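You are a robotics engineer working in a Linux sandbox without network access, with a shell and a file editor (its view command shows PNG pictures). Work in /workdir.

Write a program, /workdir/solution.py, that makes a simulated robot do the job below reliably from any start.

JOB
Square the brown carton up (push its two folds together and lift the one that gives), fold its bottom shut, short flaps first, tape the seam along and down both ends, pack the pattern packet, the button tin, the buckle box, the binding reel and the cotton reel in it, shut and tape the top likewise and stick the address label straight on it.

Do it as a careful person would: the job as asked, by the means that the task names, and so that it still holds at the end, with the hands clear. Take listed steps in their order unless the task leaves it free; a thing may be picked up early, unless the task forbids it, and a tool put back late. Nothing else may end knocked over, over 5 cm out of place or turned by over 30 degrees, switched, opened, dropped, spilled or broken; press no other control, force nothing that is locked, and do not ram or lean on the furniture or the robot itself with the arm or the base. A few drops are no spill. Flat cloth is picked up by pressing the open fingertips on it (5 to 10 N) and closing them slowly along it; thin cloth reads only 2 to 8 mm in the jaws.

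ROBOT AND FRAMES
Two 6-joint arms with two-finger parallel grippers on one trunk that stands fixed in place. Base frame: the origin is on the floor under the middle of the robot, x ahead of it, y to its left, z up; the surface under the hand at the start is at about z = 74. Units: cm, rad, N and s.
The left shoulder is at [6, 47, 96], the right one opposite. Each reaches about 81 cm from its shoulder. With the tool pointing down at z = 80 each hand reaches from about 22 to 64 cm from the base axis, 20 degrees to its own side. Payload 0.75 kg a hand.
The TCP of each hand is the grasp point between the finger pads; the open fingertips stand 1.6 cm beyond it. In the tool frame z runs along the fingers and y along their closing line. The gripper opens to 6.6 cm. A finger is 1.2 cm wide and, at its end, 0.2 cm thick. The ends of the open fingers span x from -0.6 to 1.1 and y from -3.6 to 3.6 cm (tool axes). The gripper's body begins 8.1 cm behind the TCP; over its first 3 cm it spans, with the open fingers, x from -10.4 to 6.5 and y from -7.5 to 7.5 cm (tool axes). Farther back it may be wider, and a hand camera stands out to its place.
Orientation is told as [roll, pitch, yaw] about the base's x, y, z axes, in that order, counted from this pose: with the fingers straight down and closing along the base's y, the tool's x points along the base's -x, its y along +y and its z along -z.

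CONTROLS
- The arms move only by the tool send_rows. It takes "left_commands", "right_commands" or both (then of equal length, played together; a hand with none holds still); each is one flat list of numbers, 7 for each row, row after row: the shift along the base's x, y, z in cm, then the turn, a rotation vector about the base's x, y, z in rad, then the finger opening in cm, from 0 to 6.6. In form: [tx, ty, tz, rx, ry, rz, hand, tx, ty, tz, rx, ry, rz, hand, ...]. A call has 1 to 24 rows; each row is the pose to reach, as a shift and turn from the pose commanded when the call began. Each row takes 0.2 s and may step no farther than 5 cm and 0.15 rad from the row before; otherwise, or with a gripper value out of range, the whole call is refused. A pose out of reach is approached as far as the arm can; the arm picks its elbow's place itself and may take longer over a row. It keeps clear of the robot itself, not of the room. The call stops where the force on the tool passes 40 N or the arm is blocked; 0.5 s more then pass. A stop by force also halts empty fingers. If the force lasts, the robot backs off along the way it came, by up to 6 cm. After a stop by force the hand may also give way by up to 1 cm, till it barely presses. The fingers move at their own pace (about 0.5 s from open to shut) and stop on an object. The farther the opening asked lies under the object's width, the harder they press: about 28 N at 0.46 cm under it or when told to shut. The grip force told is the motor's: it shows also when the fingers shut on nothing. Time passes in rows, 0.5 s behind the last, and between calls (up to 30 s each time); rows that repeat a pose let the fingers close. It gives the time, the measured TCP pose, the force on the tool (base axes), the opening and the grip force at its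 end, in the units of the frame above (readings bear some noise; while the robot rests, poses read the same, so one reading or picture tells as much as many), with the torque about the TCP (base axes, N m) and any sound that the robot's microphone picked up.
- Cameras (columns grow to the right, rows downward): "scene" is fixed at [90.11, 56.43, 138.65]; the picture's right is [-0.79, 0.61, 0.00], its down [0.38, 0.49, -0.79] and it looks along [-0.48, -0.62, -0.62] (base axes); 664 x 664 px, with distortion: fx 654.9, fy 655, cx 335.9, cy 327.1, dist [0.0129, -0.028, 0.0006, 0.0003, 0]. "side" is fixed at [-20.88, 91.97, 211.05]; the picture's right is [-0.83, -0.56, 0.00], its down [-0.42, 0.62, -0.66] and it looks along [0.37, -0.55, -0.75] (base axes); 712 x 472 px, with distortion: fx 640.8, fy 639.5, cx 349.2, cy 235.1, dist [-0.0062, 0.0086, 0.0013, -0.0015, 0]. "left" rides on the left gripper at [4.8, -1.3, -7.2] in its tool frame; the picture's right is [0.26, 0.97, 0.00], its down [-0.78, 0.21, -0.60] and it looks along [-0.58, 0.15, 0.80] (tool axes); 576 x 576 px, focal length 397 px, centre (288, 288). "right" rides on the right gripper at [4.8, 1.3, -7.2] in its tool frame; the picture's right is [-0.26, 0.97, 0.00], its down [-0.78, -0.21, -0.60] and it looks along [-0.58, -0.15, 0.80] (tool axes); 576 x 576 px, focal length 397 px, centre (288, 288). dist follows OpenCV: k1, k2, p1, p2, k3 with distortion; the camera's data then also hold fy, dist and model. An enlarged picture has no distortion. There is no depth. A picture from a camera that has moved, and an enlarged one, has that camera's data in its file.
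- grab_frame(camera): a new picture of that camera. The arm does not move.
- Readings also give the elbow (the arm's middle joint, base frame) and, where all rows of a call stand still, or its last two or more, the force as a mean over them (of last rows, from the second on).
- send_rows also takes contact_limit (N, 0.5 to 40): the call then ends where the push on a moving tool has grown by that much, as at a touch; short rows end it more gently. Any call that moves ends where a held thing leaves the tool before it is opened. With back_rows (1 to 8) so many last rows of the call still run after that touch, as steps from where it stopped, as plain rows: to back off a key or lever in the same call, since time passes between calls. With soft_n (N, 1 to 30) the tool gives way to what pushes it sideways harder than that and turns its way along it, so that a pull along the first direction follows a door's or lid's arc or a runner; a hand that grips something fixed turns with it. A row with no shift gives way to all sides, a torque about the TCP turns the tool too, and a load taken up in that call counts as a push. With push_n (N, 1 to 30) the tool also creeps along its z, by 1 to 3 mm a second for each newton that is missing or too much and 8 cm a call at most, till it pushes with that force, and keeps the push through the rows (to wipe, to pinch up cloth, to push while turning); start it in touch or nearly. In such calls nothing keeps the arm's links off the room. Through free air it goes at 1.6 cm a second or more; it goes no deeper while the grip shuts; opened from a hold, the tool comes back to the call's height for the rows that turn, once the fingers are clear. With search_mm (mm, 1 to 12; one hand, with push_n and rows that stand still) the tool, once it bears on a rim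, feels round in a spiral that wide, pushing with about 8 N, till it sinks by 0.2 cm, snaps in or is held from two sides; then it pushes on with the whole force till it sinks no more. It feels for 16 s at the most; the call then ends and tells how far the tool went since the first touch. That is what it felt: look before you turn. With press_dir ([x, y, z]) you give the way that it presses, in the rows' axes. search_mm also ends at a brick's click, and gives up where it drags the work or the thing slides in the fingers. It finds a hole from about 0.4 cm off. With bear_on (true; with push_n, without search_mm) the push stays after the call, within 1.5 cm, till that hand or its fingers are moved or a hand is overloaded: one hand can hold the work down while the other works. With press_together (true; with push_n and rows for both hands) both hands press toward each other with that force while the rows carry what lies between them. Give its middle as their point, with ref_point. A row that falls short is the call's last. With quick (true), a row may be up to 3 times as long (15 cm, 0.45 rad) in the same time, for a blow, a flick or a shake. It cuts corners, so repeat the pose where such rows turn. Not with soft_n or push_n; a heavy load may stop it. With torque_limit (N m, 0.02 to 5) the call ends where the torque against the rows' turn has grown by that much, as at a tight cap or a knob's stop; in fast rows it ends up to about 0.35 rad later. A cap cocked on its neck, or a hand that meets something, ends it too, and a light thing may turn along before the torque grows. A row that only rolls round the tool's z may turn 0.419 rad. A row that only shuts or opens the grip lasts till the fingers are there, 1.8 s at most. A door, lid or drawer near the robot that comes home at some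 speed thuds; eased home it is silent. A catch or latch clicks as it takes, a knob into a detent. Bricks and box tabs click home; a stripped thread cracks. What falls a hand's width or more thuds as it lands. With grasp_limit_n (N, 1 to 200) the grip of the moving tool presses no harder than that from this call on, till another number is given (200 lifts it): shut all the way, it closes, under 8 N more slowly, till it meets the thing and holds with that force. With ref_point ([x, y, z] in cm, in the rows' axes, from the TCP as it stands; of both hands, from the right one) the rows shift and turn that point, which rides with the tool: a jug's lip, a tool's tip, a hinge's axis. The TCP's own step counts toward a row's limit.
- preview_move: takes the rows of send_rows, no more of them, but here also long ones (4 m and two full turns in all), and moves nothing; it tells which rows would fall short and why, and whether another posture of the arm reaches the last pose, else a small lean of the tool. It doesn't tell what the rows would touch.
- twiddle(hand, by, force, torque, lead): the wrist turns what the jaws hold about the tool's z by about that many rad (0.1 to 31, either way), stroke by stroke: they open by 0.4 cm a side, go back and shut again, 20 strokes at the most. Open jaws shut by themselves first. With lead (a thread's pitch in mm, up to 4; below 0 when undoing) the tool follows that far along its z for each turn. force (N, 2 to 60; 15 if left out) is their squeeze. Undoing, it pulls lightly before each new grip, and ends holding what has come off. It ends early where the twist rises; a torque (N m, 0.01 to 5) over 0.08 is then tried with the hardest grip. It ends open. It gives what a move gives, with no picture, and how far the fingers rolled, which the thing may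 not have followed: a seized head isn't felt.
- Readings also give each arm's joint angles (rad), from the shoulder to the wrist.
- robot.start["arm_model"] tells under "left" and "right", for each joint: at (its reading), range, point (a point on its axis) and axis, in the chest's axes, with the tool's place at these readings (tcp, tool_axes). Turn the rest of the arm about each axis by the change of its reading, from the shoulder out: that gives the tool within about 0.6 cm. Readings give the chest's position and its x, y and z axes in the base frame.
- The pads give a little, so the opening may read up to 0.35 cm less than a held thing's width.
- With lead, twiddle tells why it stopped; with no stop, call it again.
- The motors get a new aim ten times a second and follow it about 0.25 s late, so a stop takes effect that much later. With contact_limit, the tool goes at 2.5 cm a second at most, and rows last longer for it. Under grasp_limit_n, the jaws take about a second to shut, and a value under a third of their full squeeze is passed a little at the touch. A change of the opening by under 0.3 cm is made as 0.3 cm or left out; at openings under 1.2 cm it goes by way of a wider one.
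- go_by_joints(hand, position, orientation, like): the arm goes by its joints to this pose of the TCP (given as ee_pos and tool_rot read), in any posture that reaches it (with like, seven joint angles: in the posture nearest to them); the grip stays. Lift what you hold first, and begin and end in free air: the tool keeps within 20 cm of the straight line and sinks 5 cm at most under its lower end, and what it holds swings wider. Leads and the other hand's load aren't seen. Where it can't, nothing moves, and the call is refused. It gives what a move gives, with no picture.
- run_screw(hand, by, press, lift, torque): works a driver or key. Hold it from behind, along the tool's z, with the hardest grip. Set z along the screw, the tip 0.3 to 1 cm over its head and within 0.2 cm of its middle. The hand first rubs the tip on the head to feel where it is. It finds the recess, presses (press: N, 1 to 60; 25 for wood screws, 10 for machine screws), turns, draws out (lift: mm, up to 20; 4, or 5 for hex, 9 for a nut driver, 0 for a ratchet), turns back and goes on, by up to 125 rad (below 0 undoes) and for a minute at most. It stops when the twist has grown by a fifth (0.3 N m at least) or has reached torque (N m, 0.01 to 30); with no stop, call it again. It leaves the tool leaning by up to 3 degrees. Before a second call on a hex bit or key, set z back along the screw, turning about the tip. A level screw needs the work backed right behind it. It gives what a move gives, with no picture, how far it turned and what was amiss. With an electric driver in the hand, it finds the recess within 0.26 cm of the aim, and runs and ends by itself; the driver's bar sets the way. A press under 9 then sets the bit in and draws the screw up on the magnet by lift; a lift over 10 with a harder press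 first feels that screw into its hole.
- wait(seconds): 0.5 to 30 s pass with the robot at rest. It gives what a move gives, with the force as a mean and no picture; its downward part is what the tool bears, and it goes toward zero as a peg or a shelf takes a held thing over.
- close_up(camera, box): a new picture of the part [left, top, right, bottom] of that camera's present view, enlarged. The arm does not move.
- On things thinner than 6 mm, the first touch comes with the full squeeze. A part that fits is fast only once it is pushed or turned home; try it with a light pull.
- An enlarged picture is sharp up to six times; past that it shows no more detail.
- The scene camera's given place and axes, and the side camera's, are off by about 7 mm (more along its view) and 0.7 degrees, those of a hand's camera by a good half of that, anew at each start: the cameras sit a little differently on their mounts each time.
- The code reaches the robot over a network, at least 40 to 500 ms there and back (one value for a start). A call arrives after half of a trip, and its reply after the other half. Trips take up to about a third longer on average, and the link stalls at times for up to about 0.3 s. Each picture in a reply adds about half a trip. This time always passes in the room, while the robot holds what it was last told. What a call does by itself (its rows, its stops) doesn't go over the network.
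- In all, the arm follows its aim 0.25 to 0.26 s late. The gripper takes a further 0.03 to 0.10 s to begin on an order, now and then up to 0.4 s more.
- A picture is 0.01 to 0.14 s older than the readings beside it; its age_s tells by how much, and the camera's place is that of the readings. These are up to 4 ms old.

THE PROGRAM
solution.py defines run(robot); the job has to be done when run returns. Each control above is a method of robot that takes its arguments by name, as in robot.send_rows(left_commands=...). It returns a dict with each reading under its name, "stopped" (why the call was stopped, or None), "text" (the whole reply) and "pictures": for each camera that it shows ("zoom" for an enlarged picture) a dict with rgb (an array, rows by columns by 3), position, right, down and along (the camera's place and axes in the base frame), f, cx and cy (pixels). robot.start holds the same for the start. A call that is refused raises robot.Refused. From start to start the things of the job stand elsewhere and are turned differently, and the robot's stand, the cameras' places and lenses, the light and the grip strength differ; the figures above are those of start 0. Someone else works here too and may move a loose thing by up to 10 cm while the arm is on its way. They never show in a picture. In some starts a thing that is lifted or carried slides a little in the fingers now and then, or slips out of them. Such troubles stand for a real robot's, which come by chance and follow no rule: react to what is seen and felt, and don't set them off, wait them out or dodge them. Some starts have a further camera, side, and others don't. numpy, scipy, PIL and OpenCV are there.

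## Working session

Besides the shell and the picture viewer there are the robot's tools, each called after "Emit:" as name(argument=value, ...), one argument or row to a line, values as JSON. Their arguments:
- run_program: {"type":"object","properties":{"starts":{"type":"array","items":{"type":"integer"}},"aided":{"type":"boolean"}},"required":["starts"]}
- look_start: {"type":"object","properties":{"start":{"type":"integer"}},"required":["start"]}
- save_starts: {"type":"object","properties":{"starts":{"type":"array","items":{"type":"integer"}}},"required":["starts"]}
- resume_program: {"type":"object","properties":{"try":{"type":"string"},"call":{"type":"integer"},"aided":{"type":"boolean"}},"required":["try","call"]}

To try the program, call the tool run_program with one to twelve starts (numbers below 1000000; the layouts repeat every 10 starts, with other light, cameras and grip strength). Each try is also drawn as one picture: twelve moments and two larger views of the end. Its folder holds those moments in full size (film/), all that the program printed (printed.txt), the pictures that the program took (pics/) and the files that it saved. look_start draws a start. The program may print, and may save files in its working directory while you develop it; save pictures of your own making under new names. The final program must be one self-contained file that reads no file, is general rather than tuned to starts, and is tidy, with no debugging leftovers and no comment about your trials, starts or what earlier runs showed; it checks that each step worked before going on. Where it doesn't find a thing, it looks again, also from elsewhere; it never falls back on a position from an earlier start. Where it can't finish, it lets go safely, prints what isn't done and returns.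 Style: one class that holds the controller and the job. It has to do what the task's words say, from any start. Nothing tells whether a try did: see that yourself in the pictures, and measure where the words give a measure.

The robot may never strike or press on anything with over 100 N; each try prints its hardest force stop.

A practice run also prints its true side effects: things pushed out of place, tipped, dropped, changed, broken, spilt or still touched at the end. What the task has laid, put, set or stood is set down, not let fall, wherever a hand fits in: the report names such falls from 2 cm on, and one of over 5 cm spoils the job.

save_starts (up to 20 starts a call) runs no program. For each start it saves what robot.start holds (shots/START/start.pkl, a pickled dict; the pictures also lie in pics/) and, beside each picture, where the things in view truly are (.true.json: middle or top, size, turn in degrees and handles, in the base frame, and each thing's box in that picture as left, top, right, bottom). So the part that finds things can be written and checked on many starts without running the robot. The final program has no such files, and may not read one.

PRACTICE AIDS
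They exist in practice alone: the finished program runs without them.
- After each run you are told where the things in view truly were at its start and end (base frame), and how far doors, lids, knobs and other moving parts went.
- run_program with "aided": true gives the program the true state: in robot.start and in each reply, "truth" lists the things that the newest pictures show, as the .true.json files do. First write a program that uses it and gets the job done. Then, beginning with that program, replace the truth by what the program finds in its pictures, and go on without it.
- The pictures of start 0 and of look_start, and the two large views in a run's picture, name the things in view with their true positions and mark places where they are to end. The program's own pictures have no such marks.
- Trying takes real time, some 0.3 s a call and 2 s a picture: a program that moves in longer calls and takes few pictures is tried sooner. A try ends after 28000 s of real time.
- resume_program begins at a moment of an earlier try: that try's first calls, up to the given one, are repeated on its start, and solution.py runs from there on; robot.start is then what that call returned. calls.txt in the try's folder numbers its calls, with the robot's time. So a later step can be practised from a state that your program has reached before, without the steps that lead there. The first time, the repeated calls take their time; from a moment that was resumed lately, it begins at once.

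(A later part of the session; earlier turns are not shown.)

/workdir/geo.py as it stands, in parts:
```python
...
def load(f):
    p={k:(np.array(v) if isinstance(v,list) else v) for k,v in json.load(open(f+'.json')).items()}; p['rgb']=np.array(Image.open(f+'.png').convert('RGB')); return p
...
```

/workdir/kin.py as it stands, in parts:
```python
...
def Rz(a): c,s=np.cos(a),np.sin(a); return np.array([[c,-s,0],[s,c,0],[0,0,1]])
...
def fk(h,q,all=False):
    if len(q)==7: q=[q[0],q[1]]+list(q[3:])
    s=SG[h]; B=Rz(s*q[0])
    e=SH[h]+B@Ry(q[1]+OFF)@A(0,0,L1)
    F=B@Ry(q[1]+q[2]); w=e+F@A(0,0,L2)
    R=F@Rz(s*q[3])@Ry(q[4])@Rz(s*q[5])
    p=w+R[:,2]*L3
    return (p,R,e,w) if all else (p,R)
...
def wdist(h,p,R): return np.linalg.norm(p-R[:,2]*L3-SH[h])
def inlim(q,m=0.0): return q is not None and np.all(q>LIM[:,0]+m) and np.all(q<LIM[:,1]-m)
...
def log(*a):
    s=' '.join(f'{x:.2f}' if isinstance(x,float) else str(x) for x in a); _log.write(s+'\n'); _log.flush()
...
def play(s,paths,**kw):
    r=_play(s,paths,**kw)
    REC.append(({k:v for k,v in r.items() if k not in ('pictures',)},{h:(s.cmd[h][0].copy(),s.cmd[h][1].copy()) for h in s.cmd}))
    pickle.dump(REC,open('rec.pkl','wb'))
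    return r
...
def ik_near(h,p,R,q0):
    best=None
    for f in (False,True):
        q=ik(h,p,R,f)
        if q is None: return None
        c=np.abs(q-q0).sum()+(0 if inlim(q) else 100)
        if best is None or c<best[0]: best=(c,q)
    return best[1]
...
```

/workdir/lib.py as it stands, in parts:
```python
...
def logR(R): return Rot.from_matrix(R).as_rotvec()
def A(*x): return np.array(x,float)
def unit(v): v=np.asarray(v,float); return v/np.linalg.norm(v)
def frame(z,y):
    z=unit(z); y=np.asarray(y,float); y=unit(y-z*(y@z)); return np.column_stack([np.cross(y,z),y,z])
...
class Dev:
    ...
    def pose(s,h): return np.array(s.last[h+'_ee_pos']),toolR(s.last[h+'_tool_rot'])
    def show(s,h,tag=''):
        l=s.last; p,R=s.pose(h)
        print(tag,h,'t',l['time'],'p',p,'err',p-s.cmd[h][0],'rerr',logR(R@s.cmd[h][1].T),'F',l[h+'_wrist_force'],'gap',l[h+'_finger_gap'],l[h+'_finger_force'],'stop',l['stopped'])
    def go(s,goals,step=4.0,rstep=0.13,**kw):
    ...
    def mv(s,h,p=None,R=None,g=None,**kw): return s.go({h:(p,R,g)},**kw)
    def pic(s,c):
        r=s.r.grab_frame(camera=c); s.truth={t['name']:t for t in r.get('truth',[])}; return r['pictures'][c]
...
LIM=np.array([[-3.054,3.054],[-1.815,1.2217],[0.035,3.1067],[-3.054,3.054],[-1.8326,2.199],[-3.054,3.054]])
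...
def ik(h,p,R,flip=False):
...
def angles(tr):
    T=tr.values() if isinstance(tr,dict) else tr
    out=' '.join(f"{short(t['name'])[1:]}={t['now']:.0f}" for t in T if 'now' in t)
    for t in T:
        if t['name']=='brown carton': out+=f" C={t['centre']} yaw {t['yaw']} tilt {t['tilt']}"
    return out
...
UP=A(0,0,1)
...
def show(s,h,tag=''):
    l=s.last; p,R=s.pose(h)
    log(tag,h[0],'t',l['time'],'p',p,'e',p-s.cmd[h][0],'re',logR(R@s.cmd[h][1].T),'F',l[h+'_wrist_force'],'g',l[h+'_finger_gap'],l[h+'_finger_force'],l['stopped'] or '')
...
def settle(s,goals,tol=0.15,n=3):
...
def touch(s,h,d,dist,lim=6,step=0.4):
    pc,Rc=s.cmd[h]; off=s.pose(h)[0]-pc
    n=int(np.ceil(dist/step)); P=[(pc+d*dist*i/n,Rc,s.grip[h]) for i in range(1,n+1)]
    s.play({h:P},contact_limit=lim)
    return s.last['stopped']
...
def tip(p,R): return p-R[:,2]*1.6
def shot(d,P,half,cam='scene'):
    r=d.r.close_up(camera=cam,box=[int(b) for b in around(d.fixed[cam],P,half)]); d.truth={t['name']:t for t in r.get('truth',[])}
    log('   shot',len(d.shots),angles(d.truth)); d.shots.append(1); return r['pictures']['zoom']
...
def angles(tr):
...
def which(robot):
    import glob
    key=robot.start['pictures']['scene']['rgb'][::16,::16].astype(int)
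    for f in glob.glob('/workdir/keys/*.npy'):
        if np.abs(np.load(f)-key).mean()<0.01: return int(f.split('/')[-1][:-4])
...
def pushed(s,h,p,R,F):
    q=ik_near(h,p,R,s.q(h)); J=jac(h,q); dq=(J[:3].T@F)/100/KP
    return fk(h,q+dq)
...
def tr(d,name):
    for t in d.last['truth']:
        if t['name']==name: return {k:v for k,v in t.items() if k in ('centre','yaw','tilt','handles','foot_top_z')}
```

View /workdir/v/m.png

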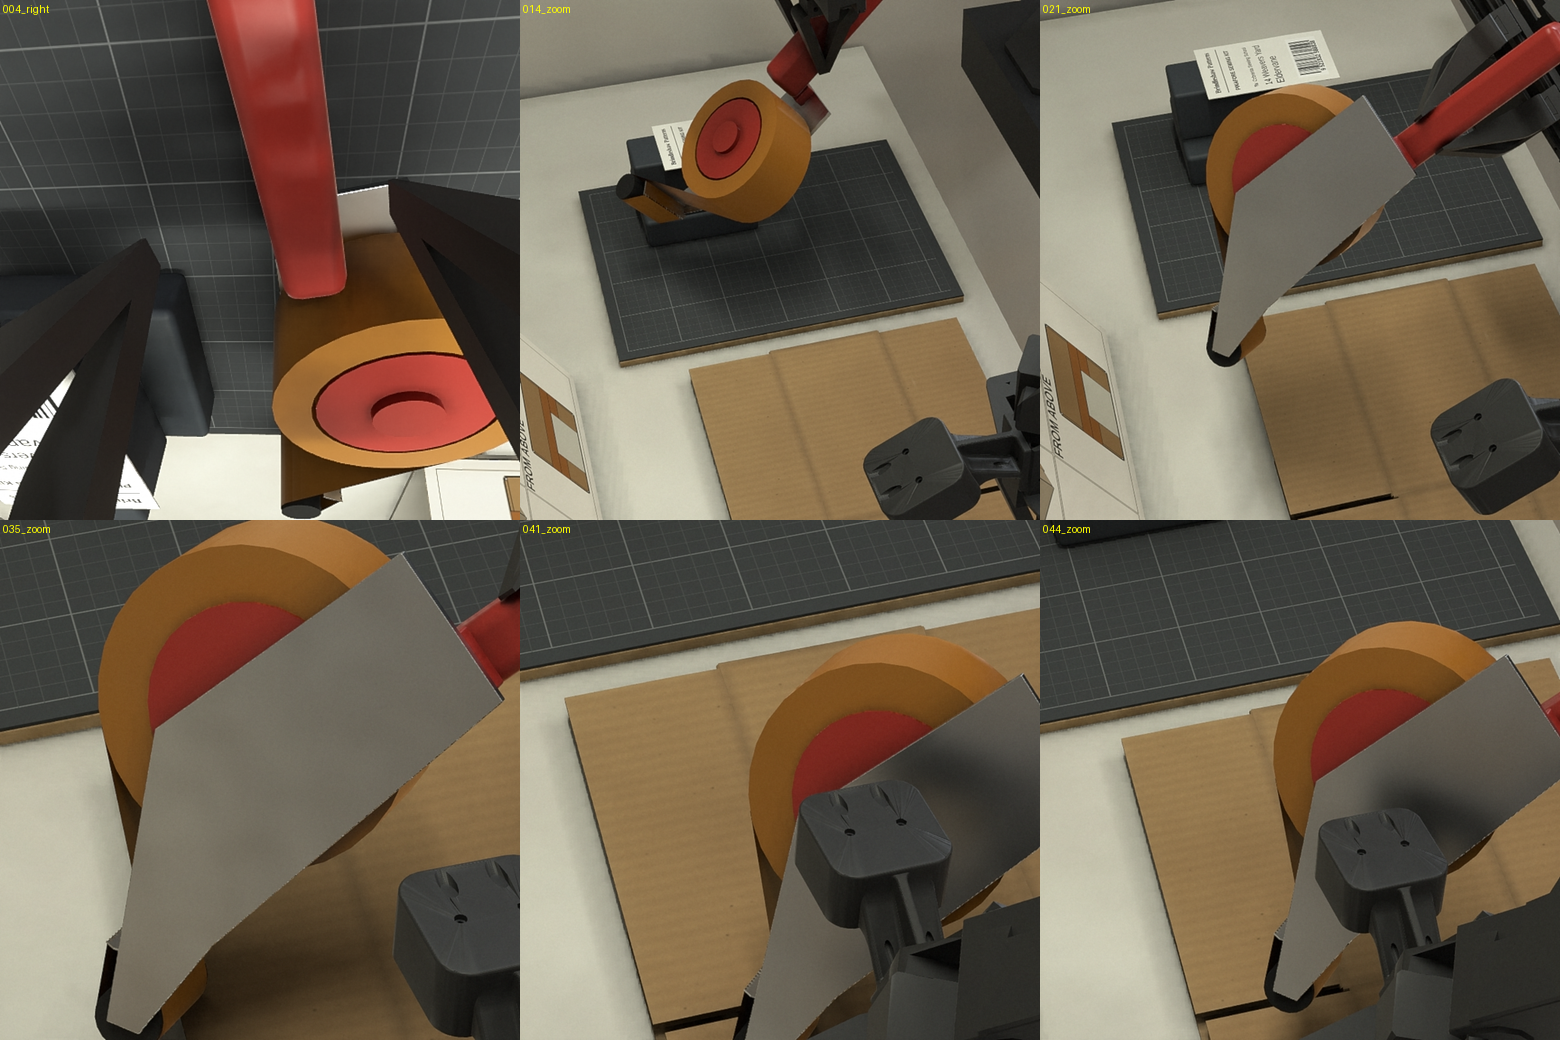

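```bash
cd /workdir && cat > t1.py <<'E'
from lib import *
def grasp(beta,gx=-4.5,side=1):
    b=np.radians(beta); z=A(np.sin(b),0,-np.cos(b)); T=frame(z,A(0,side,0))   # tool axes in gun frame
    return T,A(gx,-1.7,0)
ROL=A(14.25,-5,0)
def gpose(rp,t,lean,T,gp):
    zg=np.cross(UP,t); xg=-UP*np.cos(lean)-t*np.sin(lean); G=np.column_stack([xg,np.cross(zg,xg),zg])
    return rp+G@(gp-ROL),G@T
for beta,side in ((38,1),(60,-1)):
  T,gp=grasp(beta,side=side)
  for C in (A(45,0,0),A(48,-8,0),A(52,0,0)):
    for az in (90,120,150,180,210):
        t=A(np.cos(np.radians(az)),np.sin(np.radians(az)),0); out=[]
        for top in (84.7,92.2):
            P=[(-12.2,-5,0),(-12.2,1,5),(0,1.2,30),(12.2,1,55),(12.2,-5,65),(12.2,-5,30)]
            for fl in (False,True):
                Q=[ik('right',*gpose(C+t*s+UP*(top+z),t,np.radians(l),T,gp),fl) for s,z,l in P]
                if any(q is None for q in Q): out.append('far'); continue
                Q=np.array(Q); m=np.minimum(Q-LIM[:,0],LIM[:,1]-Q).min(); j=np.abs(np.diff(Q,axis=0)).max()
                out.append(f'm{m:.2f} j{j:.1f} q4min{np.abs(Q[:,4]).min():.1f}' if m>0 and j<2.5 else 'no')
        print(beta,C[:2],az,out)
E
python3 t1.py
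```

```text
38 [45.  0.] 90 ['far', 'far', 'far', 'far']
38 [45.  0.] 120 ['far', 'far', 'far', 'far']
38 [45.  0.] 150 ['no', 'no', 'no', 'no']
38 [45.  0.] 180 ['far', 'far', 'far', 'far']
38 [45.  0.] 210 ['far', 'far', 'far', 'far']
38 [48. -8.] 90 ['far', 'far', 'far', 'far']
38 [48. -8.] 120 ['far', 'far', 'far', 'far']
38 [48. -8.] 150 ['no', 'no', 'no', 'no']
38 [48. -8.] 180 ['far', 'far', 'far', 'far']
38 [48. -8.] 210 ['far', 'far', 'far', 'far']
38 [52.  0.] 90 ['far', 'far', 'far', 'far']
38 [52.  0.] 120 ['far', 'far', 'far', 'far']
38 [52.  0.] 150 ['no', 'no', 'far', 'far']
38 [52.  0.] 180 ['far', 'far', 'far', 'far']
38 [52.  0.] 210 ['far', 'far', 'far', 'far']
60 [45.  0.] 90 ['far', 'far', 'far', 'far']
60 [45.  0.] 120 ['far', 'far', 'far', 'far']
60 [45.  0.] 150 ['far', 'far', 'far', 'far']
60 [45.  0.] 180 ['far', 'far', 'far', 'far']
60 [45.  0.] 210 ['far', 'far', 'far', 'far']
60 [48. -8.] 90 ['far', 'far', 'far', 'far']
60 [48. -8.] 120 ['far', 'far', 'far', 'far']
60 [48. -8.] 150 ['m0.41 j0.8 q4min0.9', 'no', 'far', 'far']
60 [48. -8.] 180 ['far', 'far', 'far', 'far']
60 [48. -8.] 210 ['far', 'far', 'far', 'far']
60 [52.  0.] 90 ['far', 'far', 'far', 'far']
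60 [52.  0.] 120 ['far', 'far', 'far', 'far']
60 [52.  0.] 150 ['far', 'far', 'far', 'far']
60 [52.  0.] 180 ['far', 'far', 'far', 'far']
60 [52.  0.] 210 ['far', 'far', 'far', 'far']
```

```bash
cd /workdir && cat > t2.py <<'E'
exec(open('t1.py').read().split('for beta')[0])
T,gp=grasp(38)
for C,az in ((A(45,-8,0),145),(A(45,-8,0),130),(A(45,-8,0),160),(A(42,-14,0),150)):
    t=A(np.cos(np.radians(az)),np.sin(np.radians(az)),0); print(C,az)
    top=84.7
    for s,z,l in [(-12.2,-5,0),(-12.2,1,5),(-6,1.2,20),(0,1.2,30),(12.2,1,55),(12.2,-5,65),(12.2,-5,30)]:
        p,R=gpose(C+t*s+UP*(top+z),t,np.radians(l),T,gp)
        print('  ',s,z,l,p,round(wdist('right',p,R)),ik('right',p,R),ik('right',p,R,True))
E
python3 t2.py
```

```text
[45. -8.  0.] 145
   -12.2 -5 0 [ 57.7  -16.89  98.45] 48 [0.38 0.42 1.49 0.88 0.59 1.97] [ 0.38  0.42  1.49 -2.26 -0.59 -1.17]
   -12.2 1 5 [ 56.35 -15.95 104.67] 49 [0.43 0.32 1.44 0.64 0.62 2.19] [ 0.43  0.32  1.44 -2.5  -0.62 -0.95]
   -6 1.2 20 [ 47.2   -9.54 104.65] 44 [ 0.75  0.16  1.7  -0.14  0.33  2.87] [ 0.75  0.16  1.7   3.   -0.33 -0.27]
   0 1.2 30 [ 39.66  -4.26 103.79] 43 [ 1.04  0.15  1.77 -1.    0.46 -2.58] [ 1.04  0.15  1.77  2.15 -0.46  0.57]
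   12.2 1 55 [23.98  6.72 99.16] 48 [ 1.56  0.5   1.53 -1.39  1.06 -2.3 ] [ 1.56  0.5   1.53  1.75 -1.06  0.84]
   12.2 -5 65 [22.23  7.94 90.61] 48 [ 1.61  0.74  1.48 -1.54  1.17 -2.18] [ 1.61  0.74  1.48  1.6  -1.17  0.96]
   12.2 -5 30 [29.67  2.74 97.59] 43 [ 1.34  0.32  1.75 -1.28  0.65 -2.1 ] [ 1.34  0.32  1.75  1.86 -0.65  1.04]
[45. -8.  0.] 130
   -12.2 -5 0 [ 54.96 -19.87  98.45] 43 [0.43 0.26 1.75 0.72 0.32 2.28] [ 0.43  0.26  1.75 -2.42 -0.32 -0.86]
   -12.2 1 5 [ 53.9  -18.61 104.67] 45 [0.5  0.17 1.66 0.26 0.42 2.71] [ 0.5   0.17  1.66 -2.88 -0.42 -0.43]
   -6 1.2 20 [ 46.73 -10.06 104.65] 45 [ 0.86  0.17  1.69 -0.76  0.5  -2.62] [ 0.86  0.17  1.69  2.38 -0.5   0.52]
   0 1.2 30 [ 40.81  -3.01 103.79] 47 [ 1.12  0.29  1.58 -1.06  0.76 -2.37] [ 1.12  0.29  1.58  2.08 -0.76  0.77]
   12.2 1 55 [28.5  11.66 99.16] 57 [ 1.5   0.87  0.86 -1.23  1.33 -2.56] [ 1.5   0.87  0.86  1.91 -1.33  0.58]
   12.2 -5 65 [27.13 13.29 90.61] 59 [ 1.54  1.13  0.69 -1.34  1.4  -2.57] [ 1.54  1.13  0.69  1.8  -1.4   0.57]
   12.2 -5 30 [32.97  6.34 97.59] 51 [ 1.35  0.56  1.36 -1.12  0.93 -2.18] [ 1.35  0.56  1.36  2.03 -0.93  0.97]
[45. -8.  0.] 160
   -12.2 -5 0 [ 59.57 -13.3   98.45] 54 [0.37 0.62 1.15 0.87 0.88 1.88] [ 0.37  0.62  1.15 -2.27 -0.88 -1.26]
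   -12.2 1 5 [ 58.02 -12.74 104.67] 54 [0.41 0.51 1.14 0.76 0.89 1.98] [ 0.41  0.51  1.14 -2.38 -0.89 -1.16]
   -6 1.2 20 [ 47.53  -8.92 104.65] 45 [0.66 0.2  1.65 0.61 0.44 1.96] [ 0.66  0.2   1.65 -2.53 -0.44 -1.18]
   0 1.2 30 [ 38.88  -5.77 103.79] 40 [ 0.92  0.07  1.88 -0.32  0.19  2.86] [ 0.92  0.07  1.88  2.82 -0.19 -0.28]
   12.2 1 55 [20.88  0.78 99.16] 38 [ 1.57  0.22  1.99 -1.64  0.84 -2.1 ] [ 1.57  0.22  1.99  1.5  -0.84  1.04]
   12.2 -5 65 [18.88  1.51 90.61] 38 [ 1.65  0.49  2.   -1.84  1.05 -1.87] [ 1.65  0.49  2.    1.3  -1.05  1.27]
   12.2 -5 30 [27.41 -1.6  97.59] 36 [ 1.27  0.12  2.05 -1.55  0.35 -1.99] [ 1.27  0.12  2.05  1.59 -0.35  1.15]
[ 42. -14.   0.] 150
   -12.2 -5 0 [ 55.42 -21.75  98.45] 46 [0.27 0.33 1.64 1.01 0.71 1.72] [ 0.27  0.33  1.64 -2.14 -0.71 -1.42]
   -12.2 1 5 [ 54.   -20.93 104.67] 46 [0.32 0.21 1.6  0.83 0.72 1.9 ] [ 0.32  0.21  1.6  -2.32 -0.72 -1.24]
   -6 1.2 20 [ 44.33 -15.34 104.65] 39 [ 0.64 -0.03  1.93  0.39  0.31  2.25] [ 0.64 -0.03  1.93 -2.75 -0.31 -0.89]
   0 1.2 30 [ 36.36 -10.74 103.79] 36 [ 0.98 -0.09  2.07 -0.99  0.31 -2.64] [ 0.98 -0.09  2.07  2.15 -0.31  0.5 ]
   12.2 1 55 [19.77 -1.17 99.16] 39 [ 1.65  0.24  1.95 -1.49  1.04 -2.11] [ 1.65  0.24  1.95  1.66 -1.04  1.03]
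   12.2 -5 65 [17.93 -0.1  90.61] 39 [ 1.71  0.52  1.93 -1.62  1.19 -1.94] [ 1.71  0.52  1.93  1.52 -1.19  1.21]
   12.2 -5 30 [25.79 -4.64 97.59] 35 [ 1.37  0.07  2.12 -1.46  0.57 -1.92] [ 1.37  0.07  2.12  1.68 -0.57  1.22]
```

```bash
cd /workdir && cat > t3.py <<'E'
import json,glob,numpy as np,cv2
im=np.full((2*330,5*390,3),255,np.uint8)
for s in range(10):
    T={}
    for f in glob.glob(f'shots/{s}/pics/*.true.json')+glob.glob(f'runs/*_start{s}/pics/000*.true.json'):
        for t in json.load(open(f))['things']: T[t['name']]=t
    ox,oy=(s%5)*390,(s//5)*330
    P=lambda x,y:(int(ox+195-y*2.9),int(oy+320-(x-5)*3.6*0.8))
    for g in range(10,100,10): cv2.line(im,P(g,-65),P(g,65),(225,225,225))
    for g in range(-60,70,10): cv2.line(im,P(10,g),P(90,g),(225,225,225) if g else (150,150,150))
    cv2.putText(im,str(s),(ox+10,oy+30),0,0.8,(0,0,0))
    o=''
    for n,t in T.items():
        if 'size' not in t or 'centre' not in t: continue
        c=np.array(t['centre'][:2]); a=np.radians(t['yaw']); u=np.array([np.cos(a),np.sin(a)]); v=np.array([-u[1],u[0]]); sx,sy=t['size'][:2]
        if n=='brown carton': c=c+u*7.7; sx,sy=37.7,25.5
        Q=[P(*(c+u*i*sx/2+v*j*sy/2)) for i,j in((1,1),(1,-1),(-1,-1),(-1,1))]
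        cv2.polylines(im,[np.array(Q)],True,(0,100,200) if 'carton' in n else (0,0,255) if 'gun' in n else (60,60,60))
        if n in('brown carton','packing tool board','goods board','red tape gun','address label'): o+=f" {n.split()[-2]}{t['centre'][:2]}{t['yaw']:.0f}"
    print(s,o)
cv2.imwrite('v/lay.png',im)
E
python3 t3.py
```

```text
0  brown[40.7, -2.8]-97 address[48.9, -53.2]-94 goods[46.9, 27.9]176
1  address[51.3, -50.7]-91 goods[51.9, 37.1]131
2  brown[33.8, 10.3]-79 address[42.4, -40.0]-95
3  brown[43.0, 3.5]-90 address[47.5, -45.8]-90
4  brown[42.8, 3.5]-68 address[48.9, -46.9]-93
5  brown[37.2, 15.5]-90 address[51.3, -39.7]-91 goods[54.5, 45.0]94
6  brown[45.3, 10.4]-87 address[54.8, -41.4]-86 goods[48.5, 34.8]-88
7  brown[39.0, 0.1]-99 address[46.8, -48.1]-90 goods[52.9, 38.6]-11
8  brown[38.6, 11.7]-83 address[47.0, -39.5]-89
9  brown[39.8, -5.5]-107 address[46.0, -55.2]-91 goods[53.6, 33.5]134
```

View /workdir/v/lay.png

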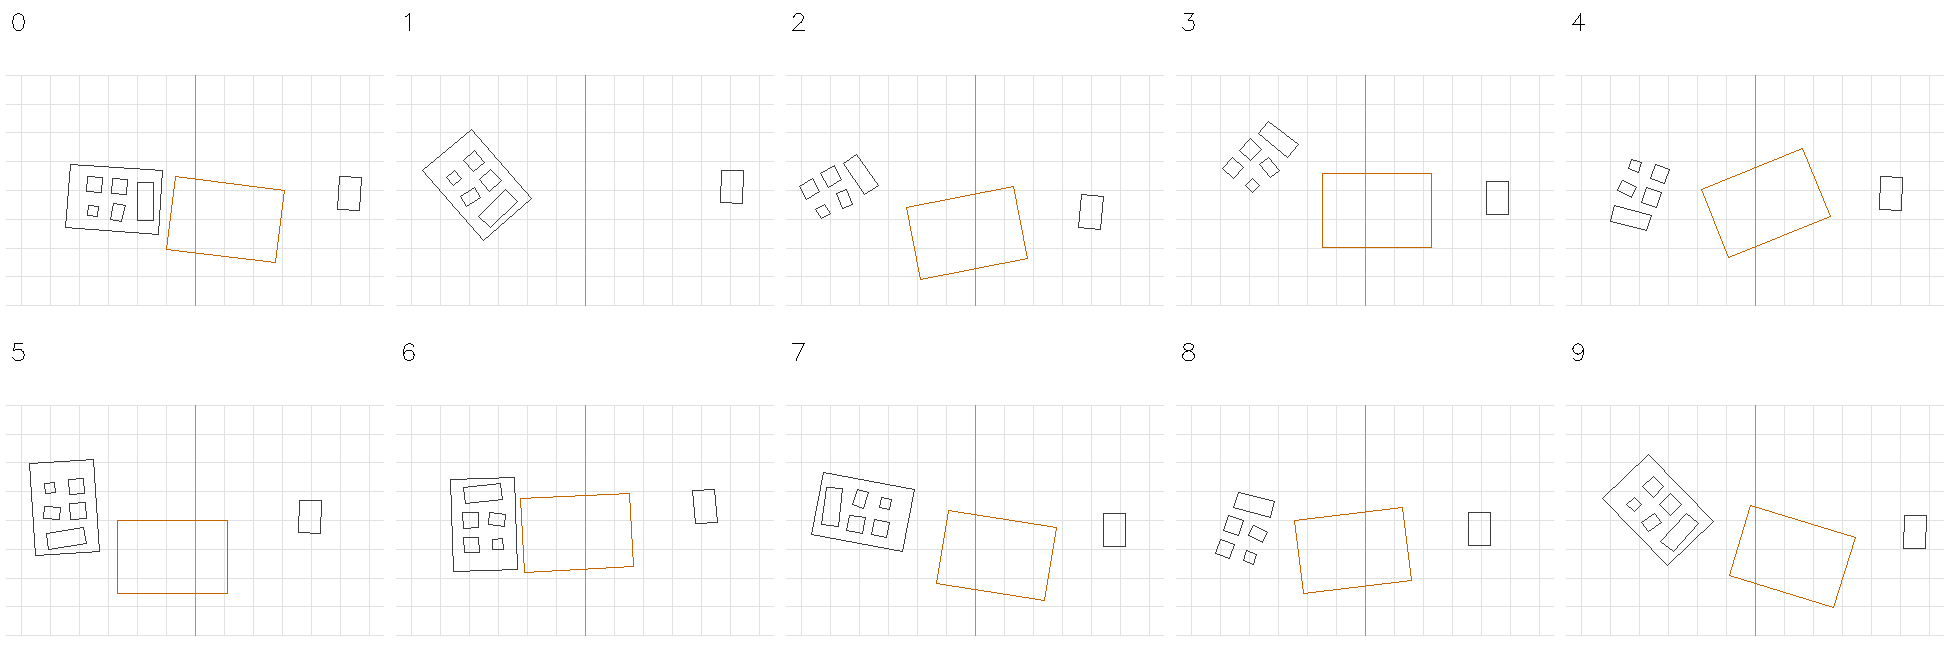

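```bash
cd /workdir && cat >> kin.py <<'E'
def rad(a): return np.radians(a)
def azv(a): return A(np.cos(rad(a)),np.sin(rad(a)),0)
ROL=A(14.25,-5,0)
def grasp(beta,side): return frame(A(np.sin(rad(beta)),0,-np.cos(rad(beta))),A(0,side,0))
def gpose(rp,t,lean,T,gp):
    lean=rad(lean); zg=np.cross(UP,t); xg=-UP*np.cos(lean)-t*np.sin(lean); G=np.column_stack([xg,np.cross(zg,xg),zg])
    return rp+G@(gp-ROL),G@T
def movej(s,goals,speed=1.0,flip=None):
    Q={}; n=1
    for h,(p,R,g) in goals.items():
        q0=ik_near(h,*s.cmd[h],s.q(h)); q1=ik_near(h,p,R,q0) if flip is None else ik(h,p,R,flip)
        if not inlim(q1): log('movej: bad goal',h,q1)
        Q[h]=(q0,q1,s.grip[h] if g is None else g)
        P=[fk(h,q0+(q1-q0)*a) for a in np.linspace(0,1,21)]
        n=max(n,int(np.ceil(20*max(max(np.linalg.norm(b[0]-a[0])/4.0,np.linalg.norm(logR(b[1]@a[1].T))/0.13) for a,b in zip(P,P[1:]))/speed)))
    return s.play({h:[fk(h,q0+(q1-q0)*i/n)+(g,) for i in range(1,n+1)] for h,(q0,q1,g) in Q.items()})
Dev.movej=movej
E
cat base.py kin.py > lib.py; cat > t4.py <<'E'
from lib import *
for beta in (0,30,45,60):
  T=grasp(beta,-1); gp=A(-4.5,-1.7,0)
  for C in (A(45,-6,0),A(42,-6,0)):
    for az in (135,145,155,165):
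        t=azv(az); out=[]
        for top in (84.7,92.2):
            P=[(-12.2,-5,0),(-12.2,1,5),(-6,1.2,20),(0,1.2,30),(12.2,1,55),(12.2,-5,65),(12.2,-5,30)]
            W=[wdist('right',*gpose(C+t*s+UP*(top+z),t,l,T,gp)) for s,z,l in P]
            Q=[ik('right',*gpose(C+t*s+UP*(top+z),t,l,T,gp)) for s,z,l in P]
            out.append(f'wmax {max(W):.0f}@{np.argmax(W)} q4 '+' '.join(f'{q[4]:.1f}' if q is not None else '-' for q in Q))
        print(beta,C[:2],az,out)
G=Rz(rad(7)); 
for beta in (0,45):
  for c in (A(44.5,-34.1,77.8),A(43,-43.5,77.8)):
    print(ik('right',c+G@A(-4.5,-1.7,0),G@grasp(beta,-1)))
E
python3 t4.py
```

```text
0 [45. -6.] 135 ['wmax 47@5 q4 0.9 0.7 0.7 0.7 0.9 1.0 0.9', 'wmax 47@5 q4 0.7 0.5 0.4 0.5 0.8 0.9 0.8']
0 [45. -6.] 145 ['wmax 43@0 q4 0.9 0.8 0.7 0.7 0.9 1.0 0.9', 'wmax 45@1 q4 0.8 0.7 0.5 0.5 0.7 0.9 0.7']
0 [45. -6.] 155 ['wmax 48@0 q4 1.0 0.9 0.8 0.8 0.9 1.1 0.9', 'wmax 49@1 q4 0.9 0.8 0.7 0.6 0.7 0.9 0.7']
0 [45. -6.] 165 ['wmax 52@0 q4 1.0 1.0 0.9 0.9 1.0 1.2 1.0', 'wmax 53@1 q4 1.0 1.0 0.9 0.8 0.7 1.0 0.8']
0 [42. -6.] 135 ['wmax 47@5 q4 0.9 0.7 0.7 0.8 0.9 1.0 0.9', 'wmax 47@5 q4 0.7 0.5 0.5 0.6 0.8 0.9 0.8']
0 [42. -6.] 145 ['wmax 41@5 q4 0.9 0.8 0.7 0.7 0.9 1.1 0.9', 'wmax 43@1 q4 0.8 0.7 0.5 0.5 0.8 0.9 0.7']
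0 [42. -6.] 155 ['wmax 45@0 q4 1.0 0.9 0.8 0.8 0.9 1.2 1.0', 'wmax 46@1 q4 0.9 0.8 0.7 0.6 0.7 1.0 0.7']
0 [42. -6.] 165 ['wmax 49@0 q4 1.1 1.0 0.9 0.9 1.0 1.3 1.0', 'wmax 50@1 q4 1.0 0.9 0.8 0.7 0.7 1.0 0.8']
30 [45. -6.] 135 ['wmax 55@5 q4 0.3 0.3 0.3 0.6 1.1 1.2 0.8', 'wmax 55@4 q4 0.4 0.5 0.4 0.6 1.2 1.2 0.8']
30 [45. -6.] 145 ['wmax 48@5 q4 0.5 0.5 0.1 0.3 1.0 1.1 0.6', 'wmax 51@1 q4 0.6 0.7 0.4 0.4 1.0 1.1 0.6']
30 [45. -6.] 155 ['wmax 51@1 q4 0.7 0.7 0.3 0.1 0.8 1.0 0.4', 'wmax 54@1 q4 0.8 0.8 0.4 0.3 0.8 1.0 0.4']
30 [45. -6.] 165 ['wmax 55@0 q4 0.9 0.9 0.5 0.2 0.7 1.0 0.3', 'wmax 58@1 q4 1.0 1.1 0.6 0.3 0.6 0.9 0.2']
30 [42. -6.] 135 ['wmax 55@5 q4 0.3 0.2 0.3 0.6 1.2 1.2 0.8', 'wmax 55@5 q4 0.4 0.5 0.5 0.7 1.2 1.3 0.9']
30 [42. -6.] 145 ['wmax 48@5 q4 0.5 0.4 0.1 0.4 1.0 1.1 0.6', 'wmax 49@4 q4 0.6 0.6 0.4 0.5 1.0 1.1 0.7']
30 [42. -6.] 155 ['wmax 49@1 q4 0.7 0.6 0.2 0.2 0.9 1.1 0.5', 'wmax 52@1 q4 0.8 0.8 0.4 0.3 0.9 1.0 0.5']
30 [42. -6.] 165 ['wmax 52@0 q4 0.8 0.8 0.4 0.1 0.8 1.0 0.3', 'wmax 55@1 q4 1.0 1.0 0.6 0.3 0.7 0.9 0.2']
45 [45. -6.] 135 ['wmax 60@5 q4 0.5 0.7 0.6 0.8 1.4 1.5 1.0', 'wmax 60@4 q4 0.8 0.9 0.9 1.0 1.5 1.5 1.1']
45 [45. -6.] 145 ['wmax 53@5 q4 0.7 0.8 0.6 0.7 1.2 1.3 0.8', 'wmax 56@1 q4 0.9 1.0 0.8 0.8 1.3 1.3 0.9']
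45 [45. -6.] 155 ['wmax 55@1 q4 0.9 0.9 0.5 0.5 1.0 1.1 0.6', 'wmax 58@1 q4 1.1 1.2 0.8 0.7 1.1 1.2 0.7']
45 [45. -6.] 165 ['wmax 58@1 q4 1.1 1.1 0.6 0.4 0.9 1.0 0.4', 'wmax 61@1 q4 1.4 - 0.8 0.6 0.9 1.0 0.5']
45 [42. -6.] 135 ['wmax 60@5 q4 0.5 0.6 0.7 0.9 1.5 1.5 1.0', 'wmax 60@4 q4 0.7 0.9 0.9 1.0 1.6 1.6 1.2']
45 [42. -6.] 145 ['wmax 53@5 q4 0.6 0.7 0.5 0.7 1.2 1.3 0.8', 'wmax 54@4 q4 0.8 0.9 0.8 0.9 1.3 1.4 1.0']
45 [42. -6.] 155 ['wmax 53@1 q4 0.8 0.8 0.5 0.5 1.1 1.2 0.6', 'wmax 56@1 q4 1.0 1.1 0.7 0.7 1.1 1.2 0.8']
45 [42. -6.] 165 ['wmax 56@1 q4 1.0 1.0 0.6 0.4 0.9 1.1 0.4', 'wmax 59@1 q4 1.2 1.3 0.8 0.6 1.0 1.1 0.6']
60 [45. -6.] 135 ['wmax 65@5 q4 0.9 1.1 1.1 1.2 - - 1.3', 'wmax 66@4 q4 1.2 1.4 1.3 1.4 - - 1.6']
60 [45. -6.] 145 ['wmax 58@5 q4 1.1 1.2 1.0 1.0 1.5 1.5 1.1', 'wmax 60@1 q4 1.3 1.6 1.2 1.3 1.6 1.6 1.3']
60 [45. -6.] 155 ['wmax 59@1 q4 1.2 1.3 0.9 0.9 1.3 1.3 0.9', 'wmax 63@1 q4 - - 1.2 1.1 1.4 1.4 1.1']
60 [45. -6.] 165 ['wmax 62@1 q4 - - 0.9 0.8 1.1 1.2 0.7', 'wmax 65@1 q4 - - 1.2 1.0 1.2 1.2 0.9']
60 [42. -6.] 135 ['wmax 65@5 q4 0.9 1.0 1.1 1.2 - - 1.4', 'wmax 65@4 q4 1.1 1.3 1.3 1.4 - - 1.6']
60 [42. -6.] 145 ['wmax 58@5 q4 1.0 1.1 1.0 1.1 1.6 1.6 1.1', 'wmax 59@4 q4 1.2 1.4 1.2 1.3 1.7 1.7 1.3']
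60 [42. -6.] 155 ['wmax 57@1 q4 1.1 1.2 0.9 0.9 1.3 1.4 0.9', 'wmax 61@1 q4 1.4 - 1.2 1.1 1.4 1.5 1.1']
60 [42. -6.] 165 ['wmax 59@1 q4 1.3 1.4 0.9 0.8 1.2 1.2 0.8', 'wmax 63@1 q4 - - 1.1 1.0 1.3 1.3 0.9']
[ 0.3   0.4   2.07  0.    0.67 -2.96]
[0.04 0.34 2.19 0.   0.61 3.06]
[ 0.42  0.39  2.58 -2.78  0.62 -0.09]
[-0.02  0.37  2.7   2.98  0.71  0.02]
```

```bash
cd /workdir && cat > exp.py <<'E'
def opening(d,side):
    C=A(43,3.5,74); w=A(1,0,0); v=A(0,1,0); up=UP; g=4
    def tilt(h,a,sd):   # sd=+1: cube toward the carton
        n=-v if h=='left' else v
        z=n*np.sin(rad(a))-up*np.cos(rad(a)); x=(n*np.cos(rad(a))+up*np.sin(rad(a)))*sd
        return np.column_stack([x,np.cross(z,x),z])
    RR=tilt('right',0,side); RL=tilt('left',0,1)
    pr=C-v*27.8; pl=C+v*18.5
    d.movej({'left':(tip(pl+up*10,RL),RL,g),'right':(tip(pr+up*12,RR),RR,g)})
    d.go({'left':(tip(pl+up*1.5,RL),RL,g),'right':(tip(pr+up*3,RR),RR,g)})
    d.settle({'right':(tip(pr+up*1.5,RR),RR)})
    for h in ('left','right'):
        d.touch(h,-up,4,lim=6); d.show(h,'touch')
    d.mv('right',d.cmd['right'][0]+v*6.5,step=1); d.show('right','slid'); d.shot(C-v*2+up*5,30)
    t0=d.pose('right')[0]+RR[:,2]*1.6
    RR=tilt('right',24,side)
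    d.mv('right',tip(t0-v*1.5+up*1.5,RR),RR,step=1); d.touch('right',-up,4,lim=6); d.show('right','touch')
    d.go({'left':(d.cmd['left'][0]-v*2.5,None,None),'right':(d.cmd['right'][0]+v*2.5,None,None)},step=0.5); d.show('left','seek'); d.show('right'); log(angles(d.last['truth']))
    TL=d.pose('left')[0]+RL[:,2]*1.6; TR=d.pose('right')[0]+RR[:,2]*1.6
    def st(pl,pr,F,step=0.5,a=0,b=24):
        u=unit(pr-pl); RL=tilt('left',a,1); RR=tilt('right',b,side)
        d.go({'left':d.pushed('left',tip(pl,RL),RL,u*F)+(None,),'right':d.pushed('right',tip(pr,RR),RR,-u*F)+(None,)},step=step); d.show('left',f'F{F}'); d.show('right'); log(angles(d.last['truth']))
    st(TL,TR,14); st(TL,TR+up*2,16); st(TL,TR+up*4,18); d.shot(C-v*2+up*5,30)
    st(TL,TR+up*4,24); d.shot(C-v*2+up*5,30)
    for th,F,a in ((20,10,0),(30,7,10),(45,5,25),(60,5,38),(75,5,40),(90,5,42)):
        t=rad(th); st(TL,TR+15*(up*np.sin(t)+v*(1-np.cos(t)))-up*2*max(0,np.sin(t)-0.5),F,step=1,a=a,b=24+th*0.2)
        if th in (45,90): d.shot(C+v*2+up*5,25)
    d.go({'right':(d.cmd['right'][0]-v*5,None,None),'left':(d.cmd['left'][0]+v*3+up*2,None,None)},step=1); log(angles(d.last['truth']))
    d.go({'right':(d.cmd['right'][0]-v*8+up*5,None,None),'left':(d.cmd['left'][0]+v*3+up*10,None,None)},step=3); log(angles(d.last['truth']))
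    d.last=d.r.wait(seconds=5); d.shot(C+v*2+up*5,25)
def gun(d,b0,lean):
    c=A(44.5,-34.1,77.8); G=Rz(rad(7)); up=UP; N='red tape gun'
    R=G@grasp(b0,-1); gp=A(-4.7,-1.7,0); P=c+G@gp
    RL=frame(A(0.2,-0.4,-1),A(1,0,0))
    d.movej({'right':(P+up*18,R,6.6),'left':(A(45,25,95),RL,None)},flip=False); d.settle({'right':(P+up*6,R)}); d.pic('right'); d.settle({'right':(P,R)}); d.show('right')
    d.mv('right',g=0); d.show('right','grip'); d.pic('right'); log(tr(d,N))
    d.mv('right',P+up*4,step=1); d.show('right','lift'); log(tr(d,N))
    d.mv('right',P+up*26,step=2); d.show('right','lift'); d.shot(P+up*15,25); log(tr(d,N))
    beta=b0+(tr(d,N) or {'tilt':10})['tilt']; T=grasp(beta,-1)
    t=azv(150); s0=A(50,-17,76.5)
    p,Rt=gpose(s0+up*12,t,lean,T,gp); log(beta,ik('right',p,Rt))
    d.movej({'right':(p,Rt,None)},0.6,flip=False); d.show('right','upright'); d.shot(s0+up*10,20); log(tr(d,N))
    d.go({'left':(tip(A(46,11,78),RL),RL,4)}); d.touch('left',-up,5,lim=6); d.mv('left',d.cmd['left'][0]-up*0.7)
    d.mv('right',gpose(s0+up*3,t,lean,T,gp)[0],step=1); d.shot(s0+up*3,12)
    d.touch('right',-up,6,lim=6); d.show('right','touch'); log(tr(d,N)); log(d.last['text'][-300:])
    d.mv('right',d.cmd['right'][0]-up*0.5,step=0.5); d.show('right','down'); d.shot(s0+up*3,12)
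    for k in range(4):
        d.mv('right',d.cmd['right'][0]+t*3,step=0.5); d.show('right','roll'); log(tr(d,N))
    d.shot(s0+up*3+t*6,14)
    p,Rt=d.cmd['right']; rp=p-gpose(A(0,0,0),t,lean,T,gp)[0]
    for l in (0,-20,-40,-55):
        d.mv('right',*gpose(rp,t,l,T,gp),step=1); d.show('right',f'lean {l}'); log(tr(d,N),d.last.get('sound'))
    d.shot(s0+up*3+t*6,14)
    d.mv('right',d.cmd['right'][0]+up*6,step=0.5); d.show('right','up'); d.shot(s0+up*5+t*6,14)
    d.mv('right',d.cmd['right'][0]+up*10,step=1); d.show('right','up'); d.shot(s0+up*5+t*6,18); log(d.last['text'][-300:])
def run(robot):
    S=which(robot); log('start',S)
    d=Dev(robot); d.fixed=robot.start['pictures']
    {13:lambda:opening(d,1),33:lambda:opening(d,-1),3:lambda:gun(d,45,25),23:lambda:gun(d,0,25)}[S]()
E
cat lib.py exp.py > solution.py; python3 -c "import solution"
```

```text
(no output)
```

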